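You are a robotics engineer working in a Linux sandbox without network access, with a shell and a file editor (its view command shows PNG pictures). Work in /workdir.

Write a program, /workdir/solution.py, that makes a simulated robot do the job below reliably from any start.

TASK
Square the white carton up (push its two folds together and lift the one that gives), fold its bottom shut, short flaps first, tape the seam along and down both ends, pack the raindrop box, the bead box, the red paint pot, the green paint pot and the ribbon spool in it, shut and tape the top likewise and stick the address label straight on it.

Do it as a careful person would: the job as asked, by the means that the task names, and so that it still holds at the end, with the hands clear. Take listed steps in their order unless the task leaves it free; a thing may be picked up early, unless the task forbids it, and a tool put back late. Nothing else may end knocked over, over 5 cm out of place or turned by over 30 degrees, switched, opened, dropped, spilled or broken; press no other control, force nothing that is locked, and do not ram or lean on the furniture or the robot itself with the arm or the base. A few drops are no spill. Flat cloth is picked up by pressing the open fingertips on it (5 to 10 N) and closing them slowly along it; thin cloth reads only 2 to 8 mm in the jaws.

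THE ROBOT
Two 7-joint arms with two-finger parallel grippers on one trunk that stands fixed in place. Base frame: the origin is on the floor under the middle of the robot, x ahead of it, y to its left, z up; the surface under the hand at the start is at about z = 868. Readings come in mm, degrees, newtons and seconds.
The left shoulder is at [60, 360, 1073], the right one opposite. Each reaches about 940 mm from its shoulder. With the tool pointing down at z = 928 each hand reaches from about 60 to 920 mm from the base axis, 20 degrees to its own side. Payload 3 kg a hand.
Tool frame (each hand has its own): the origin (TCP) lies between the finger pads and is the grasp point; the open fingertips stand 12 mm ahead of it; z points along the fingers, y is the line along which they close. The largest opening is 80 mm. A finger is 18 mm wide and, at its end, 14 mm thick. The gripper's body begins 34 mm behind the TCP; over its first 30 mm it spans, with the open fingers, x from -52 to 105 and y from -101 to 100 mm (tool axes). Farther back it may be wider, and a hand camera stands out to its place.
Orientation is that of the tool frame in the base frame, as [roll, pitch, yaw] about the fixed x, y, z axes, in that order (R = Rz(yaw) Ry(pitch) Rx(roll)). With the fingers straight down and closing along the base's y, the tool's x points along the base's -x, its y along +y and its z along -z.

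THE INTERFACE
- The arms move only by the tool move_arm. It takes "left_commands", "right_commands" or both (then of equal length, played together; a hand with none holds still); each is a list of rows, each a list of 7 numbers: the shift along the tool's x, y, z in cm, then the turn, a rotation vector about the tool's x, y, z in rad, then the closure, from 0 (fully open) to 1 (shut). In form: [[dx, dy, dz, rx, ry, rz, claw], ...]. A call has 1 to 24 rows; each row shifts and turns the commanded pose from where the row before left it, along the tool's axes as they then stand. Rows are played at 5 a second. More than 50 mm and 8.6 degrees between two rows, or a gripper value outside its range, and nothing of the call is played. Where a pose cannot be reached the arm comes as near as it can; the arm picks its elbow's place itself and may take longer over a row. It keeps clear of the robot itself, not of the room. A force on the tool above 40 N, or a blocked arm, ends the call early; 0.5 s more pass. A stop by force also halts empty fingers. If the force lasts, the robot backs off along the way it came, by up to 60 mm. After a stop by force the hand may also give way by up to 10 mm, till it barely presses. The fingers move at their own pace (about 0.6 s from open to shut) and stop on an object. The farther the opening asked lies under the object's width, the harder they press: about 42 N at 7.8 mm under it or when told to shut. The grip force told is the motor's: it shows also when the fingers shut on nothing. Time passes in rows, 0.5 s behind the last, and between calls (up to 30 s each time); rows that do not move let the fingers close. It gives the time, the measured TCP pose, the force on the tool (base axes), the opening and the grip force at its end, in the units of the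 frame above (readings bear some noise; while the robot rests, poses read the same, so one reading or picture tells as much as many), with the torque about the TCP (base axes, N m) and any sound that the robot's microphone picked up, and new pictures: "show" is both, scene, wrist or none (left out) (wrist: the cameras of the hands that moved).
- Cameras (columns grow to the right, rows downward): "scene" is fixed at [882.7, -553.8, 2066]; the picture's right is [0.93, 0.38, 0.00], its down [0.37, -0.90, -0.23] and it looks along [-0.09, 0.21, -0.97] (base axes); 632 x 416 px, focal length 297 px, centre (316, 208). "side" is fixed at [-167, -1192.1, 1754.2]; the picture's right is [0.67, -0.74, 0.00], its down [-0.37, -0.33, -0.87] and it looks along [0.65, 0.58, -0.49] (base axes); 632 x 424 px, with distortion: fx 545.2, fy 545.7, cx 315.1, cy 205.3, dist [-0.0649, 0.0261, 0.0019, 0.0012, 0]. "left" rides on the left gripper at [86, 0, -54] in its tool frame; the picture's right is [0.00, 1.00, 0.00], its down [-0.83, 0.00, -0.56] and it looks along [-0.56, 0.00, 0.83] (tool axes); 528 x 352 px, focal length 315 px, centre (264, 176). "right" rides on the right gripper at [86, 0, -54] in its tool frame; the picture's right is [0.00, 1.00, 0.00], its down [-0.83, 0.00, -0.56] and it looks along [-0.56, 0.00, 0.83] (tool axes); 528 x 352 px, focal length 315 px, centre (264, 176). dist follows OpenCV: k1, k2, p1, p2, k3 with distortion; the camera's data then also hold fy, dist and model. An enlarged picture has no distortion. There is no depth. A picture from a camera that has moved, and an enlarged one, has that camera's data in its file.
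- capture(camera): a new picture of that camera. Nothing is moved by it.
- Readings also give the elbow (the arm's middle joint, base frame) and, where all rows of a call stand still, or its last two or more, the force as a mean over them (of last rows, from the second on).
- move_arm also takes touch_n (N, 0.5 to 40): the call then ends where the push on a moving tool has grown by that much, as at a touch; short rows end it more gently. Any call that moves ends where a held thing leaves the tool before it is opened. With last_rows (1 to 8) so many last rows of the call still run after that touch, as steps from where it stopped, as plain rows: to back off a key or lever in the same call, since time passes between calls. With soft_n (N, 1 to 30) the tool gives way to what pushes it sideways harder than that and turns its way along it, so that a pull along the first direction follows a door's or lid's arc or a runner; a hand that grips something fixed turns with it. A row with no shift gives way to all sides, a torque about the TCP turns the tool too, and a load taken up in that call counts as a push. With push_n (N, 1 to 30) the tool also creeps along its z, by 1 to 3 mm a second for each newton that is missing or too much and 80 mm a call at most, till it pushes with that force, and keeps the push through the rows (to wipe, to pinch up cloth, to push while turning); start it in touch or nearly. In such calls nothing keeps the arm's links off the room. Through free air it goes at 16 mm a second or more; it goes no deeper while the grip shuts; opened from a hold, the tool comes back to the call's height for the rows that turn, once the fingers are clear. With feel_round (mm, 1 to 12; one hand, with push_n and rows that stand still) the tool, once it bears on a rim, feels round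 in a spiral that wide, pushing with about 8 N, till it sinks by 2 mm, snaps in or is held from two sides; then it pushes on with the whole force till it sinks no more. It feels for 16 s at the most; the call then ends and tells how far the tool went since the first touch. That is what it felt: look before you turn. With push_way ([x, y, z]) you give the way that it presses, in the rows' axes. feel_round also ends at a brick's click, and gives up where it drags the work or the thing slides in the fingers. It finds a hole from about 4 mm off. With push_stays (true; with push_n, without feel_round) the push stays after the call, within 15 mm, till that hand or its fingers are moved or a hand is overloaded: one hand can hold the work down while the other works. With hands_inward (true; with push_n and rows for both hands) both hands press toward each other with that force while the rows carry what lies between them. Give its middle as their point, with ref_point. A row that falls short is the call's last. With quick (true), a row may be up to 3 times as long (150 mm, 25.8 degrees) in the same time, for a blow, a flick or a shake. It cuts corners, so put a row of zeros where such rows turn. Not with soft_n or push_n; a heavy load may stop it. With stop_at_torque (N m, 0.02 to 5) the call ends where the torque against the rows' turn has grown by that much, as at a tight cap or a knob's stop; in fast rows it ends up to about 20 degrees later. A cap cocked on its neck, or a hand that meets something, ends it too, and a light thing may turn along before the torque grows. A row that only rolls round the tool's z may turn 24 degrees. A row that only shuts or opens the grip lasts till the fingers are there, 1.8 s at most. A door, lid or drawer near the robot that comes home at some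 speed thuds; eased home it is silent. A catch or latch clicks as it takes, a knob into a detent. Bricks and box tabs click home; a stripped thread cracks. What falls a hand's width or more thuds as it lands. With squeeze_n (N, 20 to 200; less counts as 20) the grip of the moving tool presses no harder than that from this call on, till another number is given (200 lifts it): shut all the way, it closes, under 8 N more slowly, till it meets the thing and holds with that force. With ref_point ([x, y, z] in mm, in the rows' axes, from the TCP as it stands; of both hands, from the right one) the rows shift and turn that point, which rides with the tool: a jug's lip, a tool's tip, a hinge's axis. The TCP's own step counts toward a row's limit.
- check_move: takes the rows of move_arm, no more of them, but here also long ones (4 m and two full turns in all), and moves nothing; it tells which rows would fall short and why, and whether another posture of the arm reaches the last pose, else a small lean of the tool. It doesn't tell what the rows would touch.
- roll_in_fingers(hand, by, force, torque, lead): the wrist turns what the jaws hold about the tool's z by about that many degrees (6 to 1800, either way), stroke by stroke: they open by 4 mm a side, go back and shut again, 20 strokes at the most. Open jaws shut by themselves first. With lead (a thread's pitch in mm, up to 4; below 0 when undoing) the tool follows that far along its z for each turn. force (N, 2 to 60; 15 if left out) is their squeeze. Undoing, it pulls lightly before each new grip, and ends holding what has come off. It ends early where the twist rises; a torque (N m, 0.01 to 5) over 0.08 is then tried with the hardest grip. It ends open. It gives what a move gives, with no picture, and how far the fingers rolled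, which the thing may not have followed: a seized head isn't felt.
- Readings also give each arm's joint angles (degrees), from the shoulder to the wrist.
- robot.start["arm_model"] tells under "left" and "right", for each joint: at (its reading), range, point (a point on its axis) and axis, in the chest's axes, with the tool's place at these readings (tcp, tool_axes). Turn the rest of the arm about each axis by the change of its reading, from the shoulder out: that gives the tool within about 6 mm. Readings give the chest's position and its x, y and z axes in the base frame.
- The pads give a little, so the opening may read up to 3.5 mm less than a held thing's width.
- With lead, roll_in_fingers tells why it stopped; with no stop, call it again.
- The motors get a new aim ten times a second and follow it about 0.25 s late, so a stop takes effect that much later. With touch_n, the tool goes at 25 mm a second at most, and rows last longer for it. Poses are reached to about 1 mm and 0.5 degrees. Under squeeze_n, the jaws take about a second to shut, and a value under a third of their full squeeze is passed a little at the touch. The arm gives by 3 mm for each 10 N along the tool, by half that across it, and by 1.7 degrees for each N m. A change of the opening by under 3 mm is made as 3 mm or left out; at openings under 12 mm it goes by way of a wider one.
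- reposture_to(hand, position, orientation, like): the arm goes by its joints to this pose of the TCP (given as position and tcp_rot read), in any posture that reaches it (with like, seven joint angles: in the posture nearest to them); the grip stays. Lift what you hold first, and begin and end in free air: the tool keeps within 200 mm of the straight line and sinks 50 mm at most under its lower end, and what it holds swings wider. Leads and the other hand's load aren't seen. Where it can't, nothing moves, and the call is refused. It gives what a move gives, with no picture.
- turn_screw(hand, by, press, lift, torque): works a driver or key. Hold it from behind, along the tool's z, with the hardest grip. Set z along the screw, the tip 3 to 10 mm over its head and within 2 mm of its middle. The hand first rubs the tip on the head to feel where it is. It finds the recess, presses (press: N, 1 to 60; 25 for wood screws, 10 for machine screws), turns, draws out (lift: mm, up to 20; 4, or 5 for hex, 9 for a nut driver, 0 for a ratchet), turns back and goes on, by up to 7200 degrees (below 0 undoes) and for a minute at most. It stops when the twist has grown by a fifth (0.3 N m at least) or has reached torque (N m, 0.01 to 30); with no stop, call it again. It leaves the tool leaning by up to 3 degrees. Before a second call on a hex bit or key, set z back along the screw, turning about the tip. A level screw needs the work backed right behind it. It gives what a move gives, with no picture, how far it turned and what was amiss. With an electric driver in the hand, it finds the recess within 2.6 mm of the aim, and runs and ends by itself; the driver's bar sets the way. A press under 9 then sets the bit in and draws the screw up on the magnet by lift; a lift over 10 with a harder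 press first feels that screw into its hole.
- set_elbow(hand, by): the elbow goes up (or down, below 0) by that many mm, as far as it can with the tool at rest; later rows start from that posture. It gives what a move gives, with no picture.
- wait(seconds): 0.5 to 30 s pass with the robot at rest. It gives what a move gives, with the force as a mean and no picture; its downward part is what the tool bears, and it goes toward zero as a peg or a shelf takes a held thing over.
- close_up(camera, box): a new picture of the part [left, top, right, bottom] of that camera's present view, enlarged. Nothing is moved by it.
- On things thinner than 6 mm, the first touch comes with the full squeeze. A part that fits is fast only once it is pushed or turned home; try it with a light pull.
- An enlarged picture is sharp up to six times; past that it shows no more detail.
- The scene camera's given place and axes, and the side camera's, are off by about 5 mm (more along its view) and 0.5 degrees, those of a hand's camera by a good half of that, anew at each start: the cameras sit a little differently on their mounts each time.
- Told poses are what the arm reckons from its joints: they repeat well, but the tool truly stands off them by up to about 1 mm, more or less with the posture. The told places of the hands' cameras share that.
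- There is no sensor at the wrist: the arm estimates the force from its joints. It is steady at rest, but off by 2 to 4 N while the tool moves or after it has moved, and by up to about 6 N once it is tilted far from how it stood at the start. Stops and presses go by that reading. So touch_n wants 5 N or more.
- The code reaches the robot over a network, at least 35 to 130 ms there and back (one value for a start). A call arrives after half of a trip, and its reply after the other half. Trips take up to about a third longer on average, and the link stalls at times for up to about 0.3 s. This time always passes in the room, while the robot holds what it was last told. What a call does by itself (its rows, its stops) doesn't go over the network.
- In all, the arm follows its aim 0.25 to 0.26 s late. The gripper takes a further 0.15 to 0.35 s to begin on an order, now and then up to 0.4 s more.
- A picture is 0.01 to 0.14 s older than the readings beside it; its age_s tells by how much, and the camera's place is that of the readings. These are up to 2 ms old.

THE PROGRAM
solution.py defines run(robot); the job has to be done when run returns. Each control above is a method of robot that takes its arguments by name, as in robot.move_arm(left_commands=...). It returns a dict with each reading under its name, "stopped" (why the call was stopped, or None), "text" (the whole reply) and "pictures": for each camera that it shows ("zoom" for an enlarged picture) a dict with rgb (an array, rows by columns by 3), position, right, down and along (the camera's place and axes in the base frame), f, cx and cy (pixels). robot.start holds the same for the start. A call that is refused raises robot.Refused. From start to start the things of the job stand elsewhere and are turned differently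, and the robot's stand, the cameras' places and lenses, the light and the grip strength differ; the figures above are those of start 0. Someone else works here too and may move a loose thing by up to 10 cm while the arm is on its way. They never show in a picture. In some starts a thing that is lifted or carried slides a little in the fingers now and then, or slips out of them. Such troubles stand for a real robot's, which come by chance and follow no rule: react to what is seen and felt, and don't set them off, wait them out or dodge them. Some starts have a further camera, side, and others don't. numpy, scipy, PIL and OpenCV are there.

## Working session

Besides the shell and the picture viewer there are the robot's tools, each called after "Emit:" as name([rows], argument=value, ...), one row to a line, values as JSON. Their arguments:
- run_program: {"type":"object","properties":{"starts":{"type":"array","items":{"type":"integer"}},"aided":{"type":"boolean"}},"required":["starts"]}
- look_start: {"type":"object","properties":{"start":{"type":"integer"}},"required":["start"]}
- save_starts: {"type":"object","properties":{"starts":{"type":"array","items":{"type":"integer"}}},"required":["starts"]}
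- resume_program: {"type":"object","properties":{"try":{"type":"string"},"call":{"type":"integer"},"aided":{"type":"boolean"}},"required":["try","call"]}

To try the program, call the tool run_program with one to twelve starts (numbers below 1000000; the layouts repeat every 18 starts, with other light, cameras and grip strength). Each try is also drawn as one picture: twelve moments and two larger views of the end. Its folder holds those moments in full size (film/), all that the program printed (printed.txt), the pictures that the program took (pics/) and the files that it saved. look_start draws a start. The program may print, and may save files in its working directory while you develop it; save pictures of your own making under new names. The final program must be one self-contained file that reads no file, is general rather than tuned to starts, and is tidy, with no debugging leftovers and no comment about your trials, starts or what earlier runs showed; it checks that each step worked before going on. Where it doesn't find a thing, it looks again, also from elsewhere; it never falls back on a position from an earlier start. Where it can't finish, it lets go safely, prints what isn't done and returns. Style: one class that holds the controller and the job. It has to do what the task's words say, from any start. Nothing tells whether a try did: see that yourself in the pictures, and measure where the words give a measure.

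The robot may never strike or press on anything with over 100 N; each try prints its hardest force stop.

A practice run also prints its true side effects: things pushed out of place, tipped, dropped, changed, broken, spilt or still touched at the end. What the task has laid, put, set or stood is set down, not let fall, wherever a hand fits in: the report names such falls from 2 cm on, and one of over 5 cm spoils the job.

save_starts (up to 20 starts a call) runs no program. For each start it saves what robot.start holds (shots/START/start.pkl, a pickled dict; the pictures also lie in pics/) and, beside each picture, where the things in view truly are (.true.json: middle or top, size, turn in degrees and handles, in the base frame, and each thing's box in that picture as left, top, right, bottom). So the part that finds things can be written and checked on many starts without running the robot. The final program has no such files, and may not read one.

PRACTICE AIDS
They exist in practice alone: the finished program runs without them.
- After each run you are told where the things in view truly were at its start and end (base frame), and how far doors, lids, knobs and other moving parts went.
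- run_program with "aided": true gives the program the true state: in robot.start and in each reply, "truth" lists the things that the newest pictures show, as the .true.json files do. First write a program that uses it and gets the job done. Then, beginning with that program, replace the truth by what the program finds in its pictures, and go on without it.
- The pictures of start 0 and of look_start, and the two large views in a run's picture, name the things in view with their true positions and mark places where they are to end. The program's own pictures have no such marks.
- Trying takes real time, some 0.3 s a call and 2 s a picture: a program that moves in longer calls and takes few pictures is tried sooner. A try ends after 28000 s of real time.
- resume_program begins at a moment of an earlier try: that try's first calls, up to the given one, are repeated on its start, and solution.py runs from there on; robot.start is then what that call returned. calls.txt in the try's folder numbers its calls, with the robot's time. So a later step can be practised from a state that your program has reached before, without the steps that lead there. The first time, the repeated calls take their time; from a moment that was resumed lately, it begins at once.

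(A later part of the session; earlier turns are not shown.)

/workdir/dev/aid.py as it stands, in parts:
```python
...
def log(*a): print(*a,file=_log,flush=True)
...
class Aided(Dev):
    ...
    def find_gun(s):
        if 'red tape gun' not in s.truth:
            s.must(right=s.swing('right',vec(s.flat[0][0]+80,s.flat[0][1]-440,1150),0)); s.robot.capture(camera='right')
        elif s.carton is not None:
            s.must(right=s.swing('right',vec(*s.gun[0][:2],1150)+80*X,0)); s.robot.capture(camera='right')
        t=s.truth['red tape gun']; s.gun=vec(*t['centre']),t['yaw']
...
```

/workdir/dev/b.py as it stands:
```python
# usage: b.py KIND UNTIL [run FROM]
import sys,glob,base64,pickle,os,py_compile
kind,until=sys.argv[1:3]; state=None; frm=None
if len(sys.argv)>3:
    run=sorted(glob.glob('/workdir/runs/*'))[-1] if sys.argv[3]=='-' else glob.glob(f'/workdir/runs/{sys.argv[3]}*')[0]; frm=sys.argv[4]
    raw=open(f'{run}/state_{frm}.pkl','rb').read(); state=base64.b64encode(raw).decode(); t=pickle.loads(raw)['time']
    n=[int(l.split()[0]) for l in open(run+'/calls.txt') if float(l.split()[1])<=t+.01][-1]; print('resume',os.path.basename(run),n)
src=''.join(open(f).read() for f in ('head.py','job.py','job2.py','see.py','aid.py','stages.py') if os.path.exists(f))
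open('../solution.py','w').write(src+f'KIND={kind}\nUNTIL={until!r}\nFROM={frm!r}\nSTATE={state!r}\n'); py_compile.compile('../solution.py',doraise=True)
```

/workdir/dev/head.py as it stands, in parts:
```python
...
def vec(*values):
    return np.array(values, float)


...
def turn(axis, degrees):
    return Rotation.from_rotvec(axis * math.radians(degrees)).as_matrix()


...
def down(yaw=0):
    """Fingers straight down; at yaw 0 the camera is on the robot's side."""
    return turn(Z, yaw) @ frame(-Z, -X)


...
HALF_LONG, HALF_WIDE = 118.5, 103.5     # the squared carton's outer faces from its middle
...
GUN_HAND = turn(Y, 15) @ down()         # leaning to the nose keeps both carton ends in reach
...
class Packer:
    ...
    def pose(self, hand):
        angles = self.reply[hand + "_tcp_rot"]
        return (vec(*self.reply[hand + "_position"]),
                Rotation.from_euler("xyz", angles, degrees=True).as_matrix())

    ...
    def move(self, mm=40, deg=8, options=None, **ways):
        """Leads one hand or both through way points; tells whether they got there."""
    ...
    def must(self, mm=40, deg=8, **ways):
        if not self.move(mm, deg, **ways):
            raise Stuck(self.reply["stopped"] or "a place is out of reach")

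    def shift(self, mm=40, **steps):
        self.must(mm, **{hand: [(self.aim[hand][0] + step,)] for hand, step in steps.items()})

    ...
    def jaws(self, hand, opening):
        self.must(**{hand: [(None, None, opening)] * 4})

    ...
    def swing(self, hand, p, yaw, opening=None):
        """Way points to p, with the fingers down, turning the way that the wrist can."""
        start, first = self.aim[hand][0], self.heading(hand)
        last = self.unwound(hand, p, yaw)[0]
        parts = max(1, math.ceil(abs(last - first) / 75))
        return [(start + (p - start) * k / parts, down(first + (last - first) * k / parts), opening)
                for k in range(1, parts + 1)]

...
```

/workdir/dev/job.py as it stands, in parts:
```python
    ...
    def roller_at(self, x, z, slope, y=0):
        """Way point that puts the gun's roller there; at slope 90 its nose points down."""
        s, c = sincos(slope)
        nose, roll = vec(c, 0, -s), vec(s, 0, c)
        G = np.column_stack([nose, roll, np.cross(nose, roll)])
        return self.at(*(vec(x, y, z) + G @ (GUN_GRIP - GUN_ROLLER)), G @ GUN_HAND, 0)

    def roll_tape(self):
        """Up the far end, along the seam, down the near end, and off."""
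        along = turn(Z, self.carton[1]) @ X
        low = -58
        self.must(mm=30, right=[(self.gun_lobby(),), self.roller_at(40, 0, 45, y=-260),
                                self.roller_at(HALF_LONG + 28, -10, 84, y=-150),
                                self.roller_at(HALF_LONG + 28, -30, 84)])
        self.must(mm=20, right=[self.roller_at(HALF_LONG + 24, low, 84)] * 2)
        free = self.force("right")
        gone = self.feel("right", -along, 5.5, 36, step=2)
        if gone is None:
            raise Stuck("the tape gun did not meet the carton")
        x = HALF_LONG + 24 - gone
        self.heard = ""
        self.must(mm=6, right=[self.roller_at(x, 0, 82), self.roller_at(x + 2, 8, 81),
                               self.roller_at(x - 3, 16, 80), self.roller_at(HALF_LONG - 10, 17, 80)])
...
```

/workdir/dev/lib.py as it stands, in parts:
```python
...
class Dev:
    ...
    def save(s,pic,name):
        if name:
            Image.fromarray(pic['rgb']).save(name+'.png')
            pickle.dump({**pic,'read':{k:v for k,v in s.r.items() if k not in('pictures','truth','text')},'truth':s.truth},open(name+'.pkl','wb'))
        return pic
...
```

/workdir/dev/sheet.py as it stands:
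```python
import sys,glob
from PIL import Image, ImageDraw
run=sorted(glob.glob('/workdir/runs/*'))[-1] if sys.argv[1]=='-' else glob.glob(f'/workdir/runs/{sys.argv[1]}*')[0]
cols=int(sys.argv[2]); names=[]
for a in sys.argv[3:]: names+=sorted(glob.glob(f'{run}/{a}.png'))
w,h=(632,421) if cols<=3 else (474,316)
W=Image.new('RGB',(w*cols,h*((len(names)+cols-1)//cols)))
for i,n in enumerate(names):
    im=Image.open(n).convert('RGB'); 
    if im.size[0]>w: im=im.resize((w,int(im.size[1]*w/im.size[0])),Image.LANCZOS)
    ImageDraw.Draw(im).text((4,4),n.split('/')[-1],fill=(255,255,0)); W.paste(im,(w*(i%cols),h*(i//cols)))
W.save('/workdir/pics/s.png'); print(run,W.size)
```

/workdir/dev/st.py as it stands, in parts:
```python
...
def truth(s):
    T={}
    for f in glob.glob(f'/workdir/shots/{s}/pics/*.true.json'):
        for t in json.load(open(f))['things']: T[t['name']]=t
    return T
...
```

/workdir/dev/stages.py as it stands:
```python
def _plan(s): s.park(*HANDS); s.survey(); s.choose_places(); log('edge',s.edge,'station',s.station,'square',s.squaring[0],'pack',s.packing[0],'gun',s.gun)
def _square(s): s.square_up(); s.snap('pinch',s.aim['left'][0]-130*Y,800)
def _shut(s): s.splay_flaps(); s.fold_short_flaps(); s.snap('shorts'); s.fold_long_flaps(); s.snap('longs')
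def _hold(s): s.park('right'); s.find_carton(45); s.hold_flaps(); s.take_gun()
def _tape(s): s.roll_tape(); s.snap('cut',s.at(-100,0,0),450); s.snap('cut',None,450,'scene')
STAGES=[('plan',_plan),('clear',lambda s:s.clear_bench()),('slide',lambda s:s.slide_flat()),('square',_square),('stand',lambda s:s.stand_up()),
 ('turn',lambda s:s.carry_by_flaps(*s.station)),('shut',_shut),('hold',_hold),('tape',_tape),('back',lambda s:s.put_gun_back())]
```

View /workdir/pics/s.png

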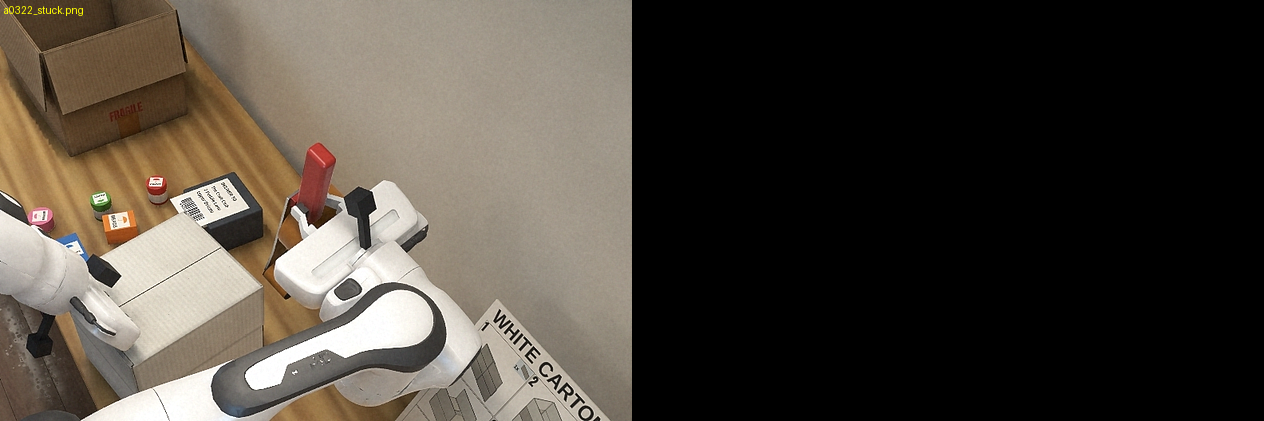

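```bash
cd /workdir/dev; python3 - <<'E'
s=open('job.py').read()
s=s.replace("""                                self.roller_at(HALF_LONG + 28, -10, 84, y=-150),
                                self.roller_at(HALF_LONG + 28, -30, 84)])""","""                                self.roller_at(70, 30, 65, y=-150), self.roller_at(HALF_LONG + 24, 26, 72)])""")
s=s.replace("""right=[self.roller_at(HALF_LONG + 24, low, 84)] * 2)""","""right=[self.roller_at(HALF_LONG + 24, 0, 78)] + [self.roller_at(HALF_LONG + 24, low, 84)] * 2)""")
open('job.py','w').write(s)
E
python3 b.py Aided tape 040 tape
```

```text
resume 040_start13 197
```

Emit:
resume_program(try="040_start13", call=197, aided=true)

```text
start 13: the program ran to its end; ended at 348 s after 28 calls; force stops 0; side effects: order carton back bottom is still touched; order carton front bottom is still touched; order gun is still touched; picture: runs/042_start13/film.png
truly, at the start (base frame, mm): white carton middle [660.0, -80.0, 870.0], turned -90.0 degrees; raindrop box middle [681.0, 88.0, 884.0], turned 57.0 degrees; white carton inside top [620.0, -80.0, 971.0], turned -90.0 degrees; bead box middle [653.0, 230.0, 885.0], turned -104.0 degrees; red paint pot middle [560.0, 86.0, 890.0], turned 61.0 degrees; green paint pot middle [641.0, 294.0, 890.0], turned 172.0 degrees; ribbon spool middle [526.0, 324.0, 881.0], turned 68.0 degrees; address label middle [808.0, 150.0, 943.0], turned -90.0 degrees; white carton back wall middle [660.0, -280.0, 881.0], turned to 178.0 degrees (shut 90.0, open 0.0); white carton back bottom flap middle [564.0, -280.0, 881.0], turned to 0.0 degrees (shut 90.0, open 0.0); white carton left wall middle [660.0, -65.0, 877.0], turned to 2.0 degrees (shut 90.0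, open 0.0); white carton right wall middle [660.0, -295.0, 873.0], turned to 2.0 degrees (shut 90.0, open 0.0); white carton left bottom flap middle [568.0, -65.0, 877.0], turned to 0.0 degrees (shut 90.0, open 0.0); white carton front bottom flap middle [564.0, -80.0, 870.0], turned to 0.0 degrees (shut 90.0, open 0.0); white carton back top flap middle [756.0, -280.0, 881.0], turned to 0.0 degrees (shut 90.0, open 0.0); white carton left top flap middle [752.0, -65.0, 877.0], turned to 0.0 degrees (shut 90.0, open 0.0)
truly, at the end (base frame, mm): white carton middle [604.0, 14.0, 1014.0], turned -169.0 degrees; raindrop box middle [545.0, 203.0, 884.0], turned 0.0 degrees; white carton inside top [624.0, -85.0, 1054.0], turned -169.0 degrees; bead box middle [653.0, 230.0, 885.0], turned -104.0 degrees; red paint pot middle [754.0, 285.0, 890.0], turned -31.0 degrees; green paint pot middle [641.0, 294.0, 890.0], turned 172.0 degrees; ribbon spool middle [526.0, 324.0, 881.0], turned 68.0 degrees; address label middle [808.0, 150.0, 943.0], turned -90.0 degrees; white carton right bottom flap middle [558.0, -99.0, 1056.0], turned to 90.0 degrees (shut 90.0, open 0.0); white carton right wall middle [508.0, -108.0, 1014.0], turned to 89.4 degrees (shut 90.0, open 0.0); red tape gun middle [624.0, -71.0, 1218.0], turned 76.0 degrees; white carton back bottom flap middle [632.0, -136.0, 1060.0], turned to 90.2 degrees (shut 90.0, open 0.0); white carton front bottom flap middle [614.0, -35.0, 1060.0], turned to 90.2 degrees (shut 90.0, open 0.0); white carton back wall middle [641.0, -186.0, 1014.0], turned to 90.6 degrees (shut 90.0, open 0.0); white carton left bottom flap middle [687.0, -72.0, 1056.0], turned to 90.0 degrees (shut 90.0, open 0.0); white carton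 right top flap middle [508.0, -108.0, 922.0], turned to -0.0 degrees (shut 90.0, open 0.0)
truly, parts that move: white carton back wall turns from 90 (shut) to 0 (open) degrees: 178 at the start, 90.5 to 178 on the way, 90.6 at the end; white carton back bottom flap turns from 90 (shut) to 0 (open) degrees: 0 at the start, 0 to 90.2 on the way, 90.2 at the end; white carton left wall turns from 90 (shut) to 0 (open) degrees: 2 at the start, 2 to 2 on the way, 2 at the end; white carton right wall turns from 90 (shut) to 0 (open) degrees: 2 at the start, 2 to 89.5 on the way, 89.4 at the end; white carton left bottom flap turns from 90 (shut) to 0 (open) degrees: 0 at the start, 0 to 90 on the way, 90 at the end; white carton front bottom flap turns from 90 (shut) to 0 (open) degrees: 0 at the start, 0 to 90.2 on the way, 90.2 at the end; white carton back top flap turns from 90 (shut) to 0 (open) degrees: 0 at the start, 0 to 0 on the way, 0 at the end; white carton left top flap turns from 90 (shut) to 0 (open) degrees: 0 at the start, 0 to 0 on the way, 0 at the end
STUCK tape the tape did not stick
```

```bash
cd /workdir/dev; ./G - tape | cut -c1-160; python3 sheet.py - 3 'a*'
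```

```text
== tape t=313.5
320 _tape.roll_tape R[668 -252 1258] F[0 1 -7] w22 | C[605 15 1014] y-169 t90 bb90 lw89 lb90 fb90 rb90
322 _tape.roll_tape R[739 -64 1268] F[-1 2 -6] w22 | C[605 14 1014] y-169 t90 bb90 lw89 lb90 fb90 rb90
324 _tape.roll_tape R[777 -57 1185] F[-1 2 -5] w22 
333 roll_tape.feel R[759 -60 1185] F[5 4 -5] w22 | C[604 14 1015] y-169 t90 bb90 lw89 lb90 fb90 rb90
337 _tape.roll_tape R[730 -66 1262] F[0 2 -6] w22 | C[604 14 1014] y-169 t90 bb90 lw89 lb90 fb90 rb90
342 roll_tape.feel R[730 -66 1257] F[1 1 5] w22 | C[604 15 1014] y-169 t90 bb90 lw89 lb90 fb90 rb90
343 roll_tape.along_top R[707 -71 1256] F[1 2 5] w22 
344 roll_tape.along_top R[678 -77 1256] F[1 2 2] w22 
346 roll_tape.along_top R[644 -84 1255] F[1 2 3] w22 
348 roll_tape.along_top R[605 -94 1255] F[2 3 2] w22 | C[604 14 1014] y-169 t90 bb90 lw89 lb90 fb90 rb90
STUCK tape the tape did not stick
/workdir/runs/042_start13 (1896, 421)
```

View /workdir/pics/s.png

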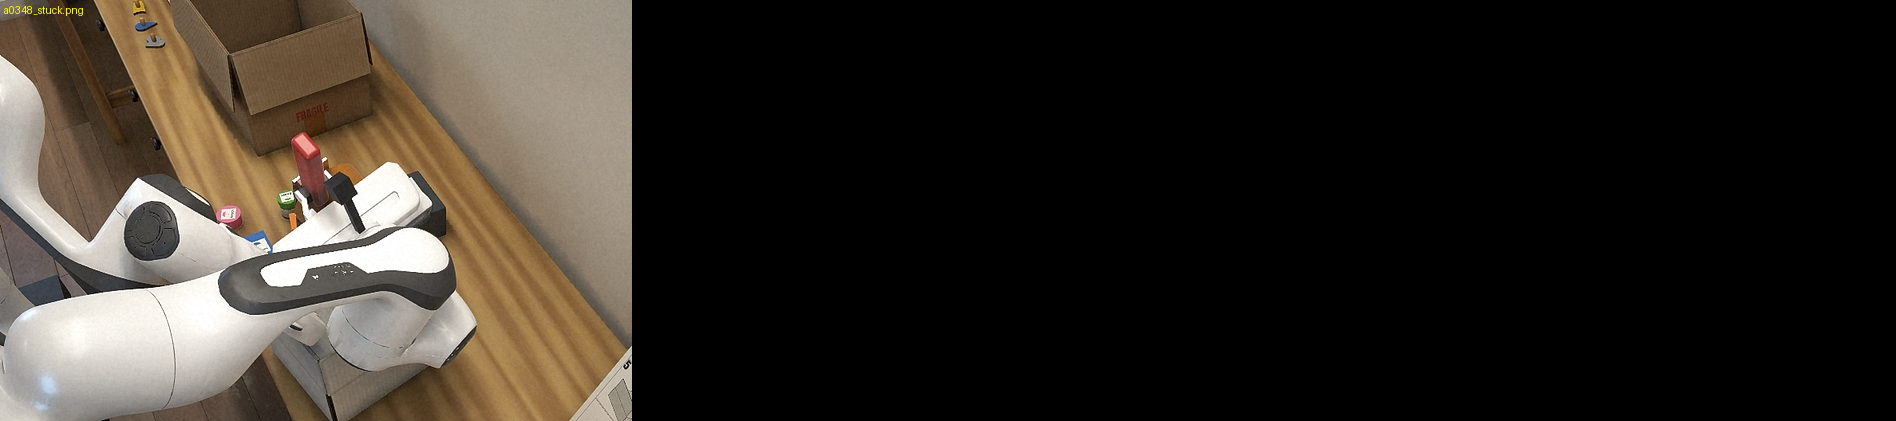

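```bash
cd /workdir/dev; cat e17.py e18.py; cut -c1-200 ../runs/027*/log.txt | tail -30; cut -c1-200 ../runs/028*/log.txt | tail -42
```

```text
def run(robot):
    d=Dev(robot); d.shot('scene'); d.shot('side')
    c,yaw=carton(d); c[2]=1060; M=rot(Z,yaw); log(c,yaw)
    def W(p,R,claw): return c+M@p,M@R,claw
    RH=rot(Y,-30)@DOWN
    def hold(h,w): return W(A(-85,0,h)-RH[:,2]*12,RH,1-w/80)
    d.go('right',A(500,-500,1200),DOWN)
    d.path(left=[hold(130,80),hold(80,80)]); d.joints('left')
    for h,w in ((60,75),(40,56),(20,46),(8,44),(3,44),(1,44)):
        d.path(left=[hold(h,w)],mm=8); d.say(f'h{h}',['left'])
    take_gun(d,A(569,-716,897),10)
    c,yaw=carton(d); c[2]=1060; M=rot(Z,yaw); log(c,yaw)
    def G(x,z,inc): return W(*tool_for(A(x,0,z),gunR(180,inc)),1.)
    d.path(right=[(A(520,-620,1200),None),(A(620,-500,1300),G(170,0,100)[1]),G(170,50,100),G(150,-55,100)],mm=30); d.say('at'); d.joints('right')
    d.zoom_at('side',c+A(100,0,50),600,'a0')
    d.path(right=[G(120,-55,100)],mm=5,touch_n=6); d.say('touch')
    log(M.T@(d.pose('right')[0]-G(0,0,100)[0]))
    d.path(right=[G(126,-55,100)],mm=5); d.say('press')
    d.path(right=[G(126,-30,100)],mm=5); d.say('up')
    d.path(right=[G(126,0,100)],mm=5); d.say('up')
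    for a in (30,60,90):
        d.path(right=[G(118.5+8*math.cos(math.radians(a)),2+8*math.sin(math.radians(a)),100-a/9)],mm=5); d.say(f'c{a}')
    d.path(right=[G(60,10,80)],mm=8); d.say('top')
    d.path(right=[G(0,10,80)],mm=8); d.say('top')
    d.zoom_at('side',c+A(50,0,50),500,'a1'); d.zoom_at('scene',c+A(50,0,0),400,'a2')
def run(robot):
    d=Dev(robot); d.shot('scene'); d.shot('side')
    c,yaw=carton(d); c[2]=1060; M=rot(Z,yaw); log(c,yaw); d.claw['left']=.45
    def W(p,R,claw): return c+M@p,M@R,claw
    def G(x,z,inc): return W(*tool_for(A(x,0,z),gunR(180,inc)),1.)
    def lng(sg,a,x=0,r=72,off=0,tilt=None):
        t=math.radians(a); u=A(0,-sg*math.sin(t),math.cos(t)); n=A(0,sg*math.cos(t),math.sin(t))
        tip=A(x,sg*101.7,0)+u*r+n*(4+off)
        b=math.radians(min(a,55) if tilt is None else tilt); z=A(0,-sg*math.cos(b),-math.sin(b))
        return W(tip-z*12,frame(z,x=-X),1.0)
    def R(*a,mm=6,**k): d.path(right=[G(*a)],mm=mm,**k); d.say(f'G{np.round(a).tolist()}',['right'])
    R(117,-55,100); R(117,-30,100); R(117,-3,100)
    R(117,3,98); R(113,7,95); R(105,8,90); R(60,8,80,mm=10); R(-20,8,80,mm=10)
    d.by('left',[0,0,15]); d.say('hop')
    d.path(left=[W(A(-90,100,50),rot(Y,-30)@DOWN,1.),lng(1,90,0,30,20,45)]); d.path(left=[lng(1,90,0,30,-5,45)],mm=4); d.say('press'); d.joints('left')
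    R(-70,8,60,mm=10); R(-115,8,45,mm=10); d.joints('right')
    d.zoom_at('side',c+A(-50,0,50),500,'a1')
    R(-121,5,40); R(-124,0,35); R(-124,-25,30); R(-124,-55,30); d.joints('right'); d.say('left')
    d.zoom_at('side',c+A(-100,0,0),500,'a2')
    for inc in (40,48,54,60,66):
        R(-127,-55,inc,deg=3)
    d.zoom_at('side',c+A(-100,0,0),500,'a3')
    R(-170,-55,66,mm=8)
    d.zoom_at('side',c+A(-100,0,0),500,'a4'); d.zoom_at('scene',c+A(0,0,0),400,'a5')
[ 524.5 -197.5 1060. ] -4.0
  q left [-53.8, -69.8, 77.5, 97.6, 57.3, 71.1, 21.6] elbow [-47.2, 78.1, 1198.8]
h60 t=165.9 | l p[ 433.8 -191.7 1130.7] F[-0.5  1.5  1. ] T[-0.3, -0.03, 0.17] w74.9 | C[515.0, -298.0, 1014.0] y-4.0 t90 in[521.0, -197.0, 1054.0] y-4.0 fbf=51 bbf=53 bw=92 rbf=89 lbf=89 lw=88 rw=88 
h40 t=167.1 | l p[ 434.  -191.2 1111.5] F[-0.5  1.4  4. ] T[-0.28, -0.13, 0.17] w56.2 | C[514.0, -297.0, 1014.0] y-4.0 t90 in[521.0, -196.0, 1054.0] y-4.0 fbf=65 bbf=65 bw=92 rbf=89 lbf=89 lw=88 rw=88
h20 t=168.2 | l p[ 434.2 -190.3 1092.5] F[0.7 2.  7.2] T[-0.39, 0.1, 0.11] w45.7 | C[514.0, -298.0, 1014.0] y-4.0 t90 in[521.0, -196.0, 1054.0] y-4.0 fbf=79 bbf=79 bw=92 rbf=90 lbf=90 lw=88 rw=88 ftf=
h8 t=169.2 | l p[ 434.2 -190.9 1080.8] F[-0.1  2.5  8.5] T[-0.32, 0.05, 0.1] w45.4 | C[514.0, -298.0, 1014.0] y-4.0 t90 in[521.0, -196.0, 1054.0] y-4.0 fbf=87 bbf=87 bw=92 rbf=90 lbf=90 lw=88 rw=88 ft
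h3 t=169.9 | l p[ 434.  -191.  1076.8] F[ 0.6  1.3 10. ] T[-0.22, 0.09, 0.18] w45.4 | C[514.0, -298.0, 1014.0] y-4.0 t90 in[521.0, -196.0, 1054.0] y-4.0 fbf=90 bbf=90 bw=92 rbf=90 lbf=90 lw=88 rw=88 f
h1 t=170.7 | l p[ 433.9 -191.  1076.7] F[ 0.8  1.1 13.3] T[-0.17, 0.09, 0.2] w45.4 | C[514.0, -298.0, 1014.0] y-4.0 t90 in[521.0, -196.0, 1054.0] y-4.0 fbf=90 bbf=90 bw=92 rbf=90 lbf=90 lw=88 rw=88 ft
grip t=176.1 | r p[ 531.1 -737.3  895.6] F[ 1.5  0.  -0.3] T[-0.16, 0.22, 0.04] w22.0
26.2
lifted t=178.3 | r p[ 530.4 -737.8 1045.8] F[ 1.4  0.1 -5.2] T[-0.15, 0.49, 0.09] w22.0
[ 524.  -196.5 1060. ] -4.0
at t=187.2 | l p[ 433.9 -190.8 1076.4] F[ 2.7  0.4 11.9] T[-0.19, 0.06, 0.25] w45.4 | r p[ 736.4 -211.1 1182.1] F[ 1.6  2.5 -6.4] T[0.51, -0.06, 0.44] w22.0 | C[514.0, -298.0, 1014.0] y-4.0 t90 in[521
  q right [-11.4, 25.2, 7.8, 92.4, 87.3, 89.2, 72.6] elbow [266.9, -389.9, 1323.9]
touch t=189.2 | l p[ 433.5 -190.9 1076.4] F[ 0.   1.8 12.3] T[-0.18, 0.12, 0.26] w45.4 | r p[ 708.  -209.5 1181.9] F[ 6.   0.8 -6.1] T[0.45, -0.89, 0.25] w22.3 | C[514.0, -298.0, 1015.0] y-4.0 t90 in[
[120.   -0.1 -53.6]
press t=190.1 | l p[ 433.9 -190.9 1076.4] F[ 1.2  1.2 12.5] T[-0.18, 0.1, 0.2] w45.4 | r p[ 712.8 -208.9 1181. ] F[ 0.8  0.8 -6.2] T[0.44, -0.31, 0.22] w22.3 | C[514.0, -298.0, 1014.0] y-4.0 t90 in[52
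up t=191.7 | l p[ 433.9 -190.9 1076.4] F[ 1.4  1.3 12.6] T[-0.18, 0.11, 0.23] w45.4 | r p[ 713.7 -209.5 1206.1] F[ 3.2  2.3 -7. ] T[0.53, -0.4, 0.41] w22.3 | C[514.0, -298.0, 1014.0] y-4.0 t90 in[521.
up t=193.4 | l p[ 433.9 -190.9 1076.4] F[ 1.2  1.4 12.4] T[-0.19, 0.1, 0.22] w45.4 | r p[ 712.6 -209.2 1236.8] F[ 3.6  1.3 -5.7] T[0.48, -0.42, 0.51] w22.3 | C[514.0, -298.0, 1014.0] y-4.0 t90 in[521.
c30 t=194.6 | l p[ 433.8 -190.9 1076.4] F[ 1.8  1.  12.1] T[-0.17, 0.08, 0.23] w45.4 | r p[ 702.2 -208.6 1246.2] F[ 2.7  1.5 -6. ] T[0.57, -0.19, 0.47] w22.0 | C[514.0, -298.0, 1014.0] y-4.0 t90 in[52
c60 t=195.7 | l p[ 433.8 -190.9 1076.4] F[ 1.7  1.6 12.3] T[-0.17, 0.09, 0.23] w45.4 | r p[ 688.7 -207.9 1251.9] F[ 3.4  2.7 -5.8] T[0.48, -0.38, 0.46] w22.0 | C[514.0, -298.0, 1014.0] y-4.0 t90 in[52
c90 t=197.0 | l p[ 433.9 -190.8 1076.4] F[ 2.4  1.2 11.7] T[-0.18, 0.08, 0.24] w45.4 | r p[ 674.1 -207.  1256.9] F[ 4.5  3.2 -0.3] T[0.66, -0.21, 0.47] w22.0 heard=rip | C[514.0, -298.0, 1014.0] y-4.0
top t=200.0 | l p[ 433.9 -190.8 1076.4] F[ 1.8  1.4 12.3] T[-0.18, 0.11, 0.2] w45.4 | r p[ 582.6 -200.6 1260.8] F[3.5 2.5 5.5] T[0.35, -0.19, 0.52] w22.0 heard=rip | C[514.0, -298.0, 1014.0] y-4.0 t90
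top t=202.1 | l p[ 433.8 -190.8 1076.4] F[ 1.9  1.1 12.2] T[-0.18, 0.12, 0.21] w45.4 | r p[ 523.3 -196.9 1260.7] F[4.2 1.8 4.3] T[0.39, -0.26, 0.68] w22.0 heard=rip, rip | C[514.0, -298.0, 1014.0] y-4
[ 524.  -196.5 1060. ] -4.0
G[117, -55, 100] t=189.1 | r p[ 706.4 -210.2 1181. ] F[ 6.1  1.3 -6. ] T[0.45, -0.9, 0.25] w22.7 | C[514.0, -298.0, 1015.0] y-4.0 t90 in[520.0, -196.0, 1054.0] y-4.0 lbf=90 lw=88 fbf=90 bbf=90 bw=92 l
G[117, -30, 100] t=190.7 | r p[ 705.9 -209.9 1206. ] F[ 4.9  0.3 -7.8] T[0.46, -0.8, 0.28] w22.7 heard=rip | C[514.0, -298.0, 1015.0] y-4.0 t90 in[520.0, -196.0, 1054.0] y-4.0 lbf=90 lw=88 fbf=90 bbf=
G[117, -3, 100] t=192.2 | r p[ 705.9 -209.8 1232.7] F[ 5.3  1.9 -5.3] T[0.25, -0.79, 0.41] w22.7 heard=rip | C[514.0, -298.0, 1015.0] y-4.0 t90 in[520.0, -196.0, 1054.0] y-4.0 lbf=90 lw=88 fbf=90 bbf=
G[117, 3, 98] t=193.2 | r p[ 700.1 -209.2 1241.1] F[ 6.6  0.5 -5.4] T[0.4, -0.81, 0.57] w22.7 | C[514.0, -298.0, 1015.0] y-4.0 t90 in[520.0, -196.0, 1054.0] y-4.0 lbf=90 lw=88 fbf=90 bbf=90 bw=92 ltf=
G[113, 7, 95] t=194.3 | r p[ 686.3 -208.1 1248.9] F[ 6.8  1.8 -2.4] T[0.43, -0.69, 0.55] w22.7 heard=rip | C[514.0, -298.0, 1014.0] y-4.0 t90 in[521.0, -196.0, 1054.0] y-4.0 lbf=90 lw=88 fbf=90 bbf=90
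G[105, 8, 90] t=195.9 | r p[ 663.1 -206.5 1253.3] F[ 7.5  2.3 -4.5] T[0.45, -1.05, 0.54] w23.0 | C[514.0, -298.0, 1014.0] y-4.0 t90 in[521.0, -196.0, 1054.0] y-4.0 lbf=90 lw=88 fbf=90 bbf=90 bw=92 ltf
G[60, 8, 80] t=198.0 | r p[ 584.4 -200.3 1258.3] F[3.5 2.  3.7] T[0.55, -0.4, 0.6] w25.9 | C[514.0, -298.0, 1014.0] y-4.0 t90 in[521.0, -196.0, 1054.0] y-4.0 lbf=90 lw=88 fbf=90 bbf=90 bw=92 ltf=0 rbf
G[-20, 8, 80] t=200.2 | r p[ 505.1 -195.4 1258.4] F[2.9 3.2 3.3] T[0.28, -0.53, 0.44] w25.9 heard=rip, rip | C[514.0, -298.0, 1014.0] y-4.0 t90 in[521.0, -196.0, 1054.0] y-4.0 lbf=90 lw=88 fbf=90 bbf=
hop t=201.6 | l p[ 433.5 -190.7 1085.7] F[0.8 1.7 0.3] T[-0.25, 0.08, 0.0] w42.8 | r p[ 505.1 -195.3 1258.4] F[2.7 3.4 3.5] T[0.29, -0.48, 0.43] w25.9 | C[514.0, -298.0, 1014.0] y-4.0 t90 in[521.0, -1
press t=206.1 | l p[ 529.7 -115.8 1076.5] F[-4.3  0.9 33.3] T[-0.25, 0.06, 0.05] w0.0 | r p[ 504.3 -195.1 1258.4] F[3.3 3.6 4. ] T[0.36, -0.49, 0.43] w25.6 | C[514.0, -297.0, 1014.0] y-4.0 t90 in[521.
  q left [-74.8, -40.6, 97.6, 109.5, 91.1, 73.8, -12.0] elbow [83.0, 132.1, 1306.1]
G[-70, 8, 60] t=209.0 | r p[ 390.7 -187.6 1244.9] F[ 1.6  1.6 -1.5] T[0.46, -0.2, 0.44] w23.0 heard=rip, rip | C[514.0, -297.0, 1014.0] y-4.0 t90 in[521.0, -195.0, 1054.0] y-4.0 lbf=90 lw=88 fbf=90 bb
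G[-115, 8, 45] t=212.3 | r p[ 302.9 -181.2 1222.1] F[ 1.4  2.2 -1.9] T[0.47, -0.26, 0.49] w22.7 heard=rip, rip | C[514.0, -297.0, 1014.0] y-4.0 t90 in[521.0, -195.0, 1054.0] y-4.0 lbf=90 lw=88 fbf=90 
  q right [-11.2, -62.7, 1.7, 170.8, 89.3, 96.6, 26.8] elbow [-178.0, -310.0, 1290.9]
  SHORT ['right hand out of reach, approached as far as the arm can: row 4 (row 4: joint 4 at its end (1 is at the shoulder); short by 6.0 mm and 1.0 degrees)']
G[-121, 5, 40] t=213.9 | r p[ 288.8 -180.3 1213.2] F[2.2 2.4 0.9] T[0.43, -0.58, 0.51] w22.7 | C[514.0, -297.0, 1014.0] y-4.0 t90 in[521.0, -195.0, 1054.0] y-4.0 lbf=90 lw=88 fbf=90 bbf=90 bw=92 ltf=0
  SHORT ['right hand out of reach, approached as far as the arm can: row 1 (row 1: joint 4 at its end (1 is at the shoulder); short by 5.0 mm and 1.0 degrees)']
G[-124, 0, 35] t=214.7 | r p[ 288.9 -181.1 1212.7] F[ 2.1  2.5 -1.3] T[0.46, -0.45, 0.46] w22.7 | C[514.0, -297.0, 1014.0] y-4.0 t90 in[521.0, -195.0, 1054.0] y-4.0 lbf=90 lw=88 fbf=90 bbf=90 bw=92 lt
  SHORT ['right hand out of reach, approached as far as the arm can: row 1 (row 1: joint 4 at its end (1 is at the shoulder); short by 5.0 mm and 1.0 degrees)']
G[-124, -25, 30] t=215.4 | r p[ 288.5 -181.  1211.3] F[1.1 1.8 1.6] T[0.38, -0.75, 0.49] w22.7 | C[514.0, -297.0, 1014.0] y-4.0 t90 in[521.0, -195.0, 1054.0] y-4.0 lbf=90 lw=88 fbf=90 bbf=90 bw=92 ltf
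  SHORT ['right hand out of reach, approached as far as the arm can: row 1 (row 1: joint 4 at its end (1 is at the shoulder); short by 4.0 mm and 0.0 degrees)']
G[-124, -55, 30] t=216.2 | r p[ 289.  -181.  1210.1] F[1.  2.8 2.7] T[0.4, -0.8, 0.45] w22.7 | C[514.0, -297.0, 1014.0] y-4.0 t90 in[521.0, -195.0, 1054.0] y-4.0 lbf=90 lw=88 fbf=90 bbf=90 bw=92 ltf=0
  q right [-17.0, -66.3, 4.9, 173.8, 90.5, 102.3, 21.3] elbow [-183.1, -279.1, 1275.0]
left t=216.2 | l p[ 530.  -115.1 1076.4] F[-4.4  2.5 33. ] T[-0.16, 0.07, 0.13] w0.0 | r p[ 289.  -181.  1210.1] F[1.  2.8 2.7] T[0.4, -0.8, 0.45] w22.7 | C[514.0, -297.0, 1014.0] y-4.0 t90 in[521.0, 
  SHORT ['right hand out of reach, approached as far as the arm can: row 1 (row 1: joint 4 at its end (1 is at the shoulder); short by 4.0 mm and 0.0 degrees)']
G[-127, -55, 40] t=217.1 | r p[ 288.4 -181.2 1208.6] F[1.1 2.2 5.1] T[0.37, -0.93, 0.51] w22.7 | C[514.0, -297.0, 1014.0] y-4.0 t90 in[521.0, -195.0, 1054.0] y-4.0 lbf=90 lw=88 fbf=90 bbf=90 bw=92 ltf
  SHORT ['right hand out of reach, approached as far as the arm can: row 2 (row 2: joint 4 at its end (1 is at the shoulder); short by 6.0 mm and 1.0 degrees)']
G[-127, -55, 48] t=218.1 | r p[ 291.2 -181.6 1203.5] F[0.6 2.6 5.3] T[0.39, -1.08, 0.56] w23.8 heard=rip | C[514.0, -297.0, 1014.0] y-4.0 t90 in[521.0, -195.0, 1054.0] y-4.0 lbf=90 lw=88 fbf=90 bbf=90
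G[-127, -55, 54] t=220.0 | r p[ 316.5 -182.4 1176.4] F[-0.1  0.9 12.9] T[0.04, -2.52, 0.3] w33.8 heard=rip | C[514.0, -296.0, 1014.0] y-4.0 t90 in[521.0, -195.0, 1054.0] y-4.0 lbf=90 lw=88 fbf=90 bbf=
G[-127, -55, 60] t=221.4 | r p[ 334.2 -183.3 1185.3] F[-0.8  1.8 15.9] T[0.12, -2.87, 0.24] w35.3 heard=rip | C[514.0, -296.0, 1014.0] y-4.0 t90 in[521.0, -194.0, 1054.0] y-4.0 lbf=90 lw=88 fbf=90 bbf
G[-127, -55, 66] t=222.7 | r p[ 352.6 -185.1 1191.9] F[-1.8  2.5 20.1] T[0.14, -3.23, 0.22] w37.4 | C[514.0, -295.0, 1014.0] y-4.0 t90 in[521.0, -194.0, 1054.0] y-4.0 lbf=90 lw=88 fbf=90 bbf=90 bw=92 
G[-170, -55, 66] t=224.7 | r p[ 310.2 -181.5 1189.9] F[ 3.8  1.8 12.3] T[0.41, -2.82, 0.4] w38.9 | C[514.0, -296.0, 1014.0] y-4.0 t90 in[521.0, -195.0, 1054.0] y-4.0 lbf=90 lw=88 fbf=90 bbf=90 bw=92 l
```

```bash
cd /workdir/dev; cat >> stages.py <<'E'
def _gt(s,tag):
    s.robot.capture(camera='right'); t=s.truth['red tape gun']; p,R=s.pose('right')
    log(tag,{k:v for k,v in t.items() if k in('centre','yaw','tilt')},'in tool',R.T@(vec(*t['centre'])-p),s.reply['right_ft_torque'],s.reply['right_grip_force'])
def _x(s):
    global GUN_GRIP,GUN_HAND
    for lean,w in ((15,3),(15,-2),(0,0),(0,-4),(8,-3)):
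        GUN_GRIP=vec(-42,-15,w); GUN_HAND=turn(Y,lean)@down()
        s.find_gun(); middle,yaw=s.gun; p=middle+turn(Z,yaw)@GUN_GRIP
        s.must(right=s.swing("right", p + 110 * Z, yaw, 52) + [(p + 45 * Z, turn(Z, yaw) @ GUN_HAND)])
        s.move(mm=15,right=[(p,)]); s.jaws('right',0); _gt(s,f'{lean} {w} grip')
        s.shift(mm=20,right=60*Z); _gt(s,'lift'); s.robot.wait(seconds=10); _gt(s,'wait'); Image.fromarray(s.robot.capture(camera='right')['pictures']['right']['rgb']).save(f'a{lean}_{w}.png')
        s.shift(mm=10,right=-60*Z); s.jaws('right',52); s.shift(right=120*Z)
import sys
if 'X' in os.environ.get('EXP','X'): STAGES=[(n,_x if n=='hold' else f) for n,f in STAGES]
E
python3 b.py Aided hold 039 hold
```

```text
resume 039_start13 182
```

Emit:
resume_program(try="039_start13", call=182, aided=true)

```text
start 13: the program ran to its end; ended at 416 s after 73 calls; force stops 0; side effects: none; picture: runs/043_start13/film.png
truly, at the start (base frame, mm): white carton middle [660.0, -80.0, 870.0], turned -90.0 degrees; raindrop box middle [681.0, 88.0, 884.0], turned 57.0 degrees; white carton inside top [620.0, -80.0, 971.0], turned -90.0 degrees; bead box middle [653.0, 230.0, 885.0], turned -104.0 degrees; red paint pot middle [560.0, 86.0, 890.0], turned 61.0 degrees; green paint pot middle [641.0, 294.0, 890.0], turned 172.0 degrees; ribbon spool middle [526.0, 324.0, 881.0], turned 68.0 degrees; address label middle [808.0, 150.0, 943.0], turned -90.0 degrees; white carton back wall middle [660.0, -280.0, 881.0], turned to 178.0 degrees (shut 90.0, open 0.0); white carton back bottom flap middle [564.0, -280.0, 881.0], turned to 0.0 degrees (shut 90.0, open 0.0); white carton left wall middle [660.0, -65.0, 877.0], turned to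 2.0 degrees (shut 90.0, open 0.0); white carton right wall middle [660.0, -295.0, 873.0], turned to 2.0 degrees (shut 90.0, open 0.0); white carton left bottom flap middle [568.0, -65.0, 877.0], turned to 0.0 degrees (shut 90.0, open 0.0); white carton front bottom flap middle [564.0, -80.0, 870.0], turned to 0.0 degrees (shut 90.0, open 0.0); white carton back top flap middle [756.0, -280.0, 881.0], turned to 0.0 degrees (shut 90.0, open 0.0); white carton left top flap middle [752.0, -65.0, 877.0], turned to 0.0 degrees (shut 90.0, open 0.0)
truly, at the end (base frame, mm): white carton middle [605.0, 12.0, 1014.0], turned -168.0 degrees; raindrop box middle [545.0, 203.0, 884.0], turned 0.0 degrees; white carton inside top [626.0, -88.0, 1054.0], turned -168.0 degrees; bead box middle [653.0, 230.0, 885.0], turned -104.0 degrees; red paint pot middle [754.0, 285.0, 890.0], turned -31.0 degrees; green paint pot middle [641.0, 294.0, 890.0], turned 172.0 degrees; ribbon spool middle [526.0, 324.0, 881.0], turned 68.0 degrees; address label middle [808.0, 150.0, 943.0], turned -90.0 degrees; white carton front bottom flap middle [614.0, -27.0, 1091.0], turned to 52.6 degrees (shut 90.0, open 0.0); red tape gun middle [669.0, -507.0, 897.0], turned 10.0 degrees; white carton right bottom flap middle [560.0, -102.0, 1058.0], turned to 88.4 degrees (shut 90.0, open 0.0); white carton left bottom flap middle [689.0, -74.0, 1057.0], turned to 88.7 degrees (shut 90.0, open 0.0); white carton back bottom flap middle [636.0, -153.0, 1096.0], turned to 44.4 degrees (shut 90.0, open 0.0); white carton right wall middle [510.0, -112.0, 1014.0], turned to 88.8 degrees (shut 90.0, open 0.0); white carton left wall middle [739.0, -64.0, 1014.0], turned to 88.8 degrees (shut 90.0,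 open 0.0); white carton back wall middle [643.0, -188.0, 1014.0], turned to 91.2 degrees (shut 90.0, open 0.0)
truly, parts that move: white carton back wall turns from 90 (shut) to 0 (open) degrees: 178 at the start, 91.2 to 178 on the way, 91.2 at the end; white carton back bottom flap turns from 90 (shut) to 0 (open) degrees: 0 at the start, 0 to 44.4 on the way, 44.4 at the end; white carton left wall turns from 90 (shut) to 0 (open) degrees: 2 at the start, 2 to 88.8 on the way, 88.8 at the end; white carton right wall turns from 90 (shut) to 0 (open) degrees: 2 at the start, 2 to 88.8 on the way, 88.8 at the end; white carton left bottom flap turns from 90 (shut) to 0 (open) degrees: 0 at the start, 0 to 88.7 on the way, 88.7 at the end; white carton front bottom flap turns from 90 (shut) to 0 (open) degrees: 0 at the start, 0 to 52.6 on the way, 52.6 at the end; white carton back top flap turns from 90 (shut) to 0 (open) degrees: 0 at the start, 0 to 1.3 on the way, 1.3 at the end; white carton left top flap turns from 90 (shut) to 0 (open) degrees: 0 at the start, 0 to 0 on the way, 0 at the end
```

```bash
cd /workdir/dev; grep -E "centre|STOP|SHORT" ../runs/$(ls ../runs | tail -1)/log.txt | cut -c1-200; python3 sheet.py - 3 'a*'
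```

```text
15 3 grip {'centre': [669.0, -515.0, 897.0], 'yaw': 9.0, 'tilt': 0} in tool [-42.4  17.   -7.5] [0.04, -0.16, -0.04] 23.3
lift {'centre': [664.0, -515.0, 943.0], 'yaw': 10.0, 'tilt': 19} in tool [-41.8  17.5   7.1] [-0.05, 0.3, -0.17] 23.1
wait {'centre': [664.0, -515.0, 943.0], 'yaw': 10.0, 'tilt': 19} in tool [-41.8  17.5   7.1] [-0.05, 0.3, -0.17] 23.1
15 -2 grip {'centre': [669.0, -514.0, 897.0], 'yaw': 9.0, 'tilt': 0} in tool [-41.5  17.1 -12.5] [-0.24, -0.28, 0.02] 22.3
lift {'centre': [668.0, -513.0, 948.0], 'yaw': 10.0, 'tilt': 12} in tool [-43.1  17.8  -3.7] [-0.14, 0.27, -0.14] 23.0
wait {'centre': [668.0, -514.0, 948.0], 'yaw': 10.0, 'tilt': 12} in tool [-43.   16.9  -3.7] [-0.14, 0.27, -0.14] 23.0
0 0 grip {'centre': [668.0, -511.0, 897.0], 'yaw': 10.0, 'tilt': 0} in tool [-42.8  17.8   0.4] [0.18, 0.13, -0.01] 22.7
lift {'centre': [667.0, -512.0, 950.0], 'yaw': 10.0, 'tilt': 9} in tool [-42.3  17.4   7. ] [-0.23, 0.3, -0.22] 23.6
wait {'centre': [667.0, -511.0, 950.0], 'yaw': 10.0, 'tilt': 9} in tool [-42.5  18.3   7. ] [-0.23, 0.3, -0.22] 23.6
0 -4 grip {'centre': [668.0, -509.0, 897.0], 'yaw': 10.0, 'tilt': 0} in tool [-44.5  17.   -3.5] [-0.11, -0.13, -0.07] 22.9
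lift {'centre': [667.0, -509.0, 943.0], 'yaw': 10.0, 'tilt': 17} in tool [-43.3  17.5   9.8] [-0.02, 0.2, -0.1] 23.1
wait {'centre': [667.0, -509.0, 943.0], 'yaw': 10.0, 'tilt': 17} in tool [-43.3  17.5   9.8] [-0.02, 0.2, -0.1] 23.1
8 -3 grip {'centre': [669.0, -507.0, 897.0], 'yaw': 10.0, 'tilt': 0} in tool [-43.7  17.6  -8.9] [0.09, -0.08, 0.03] 23.1
lift {'centre': [667.0, -507.0, 943.0], 'yaw': 10.0, 'tilt': 17} in tool [-43.2  17.4   4.4] [-0.05, 0.41, -0.25] 23.3
wait {'centre': [667.0, -507.0, 943.0], 'yaw': 10.0, 'tilt': 17} in tool [-43.2  17.4   4.4] [-0.05, 0.41, -0.25] 23.3
/workdir/runs/043_start13 (1896, 842)
```

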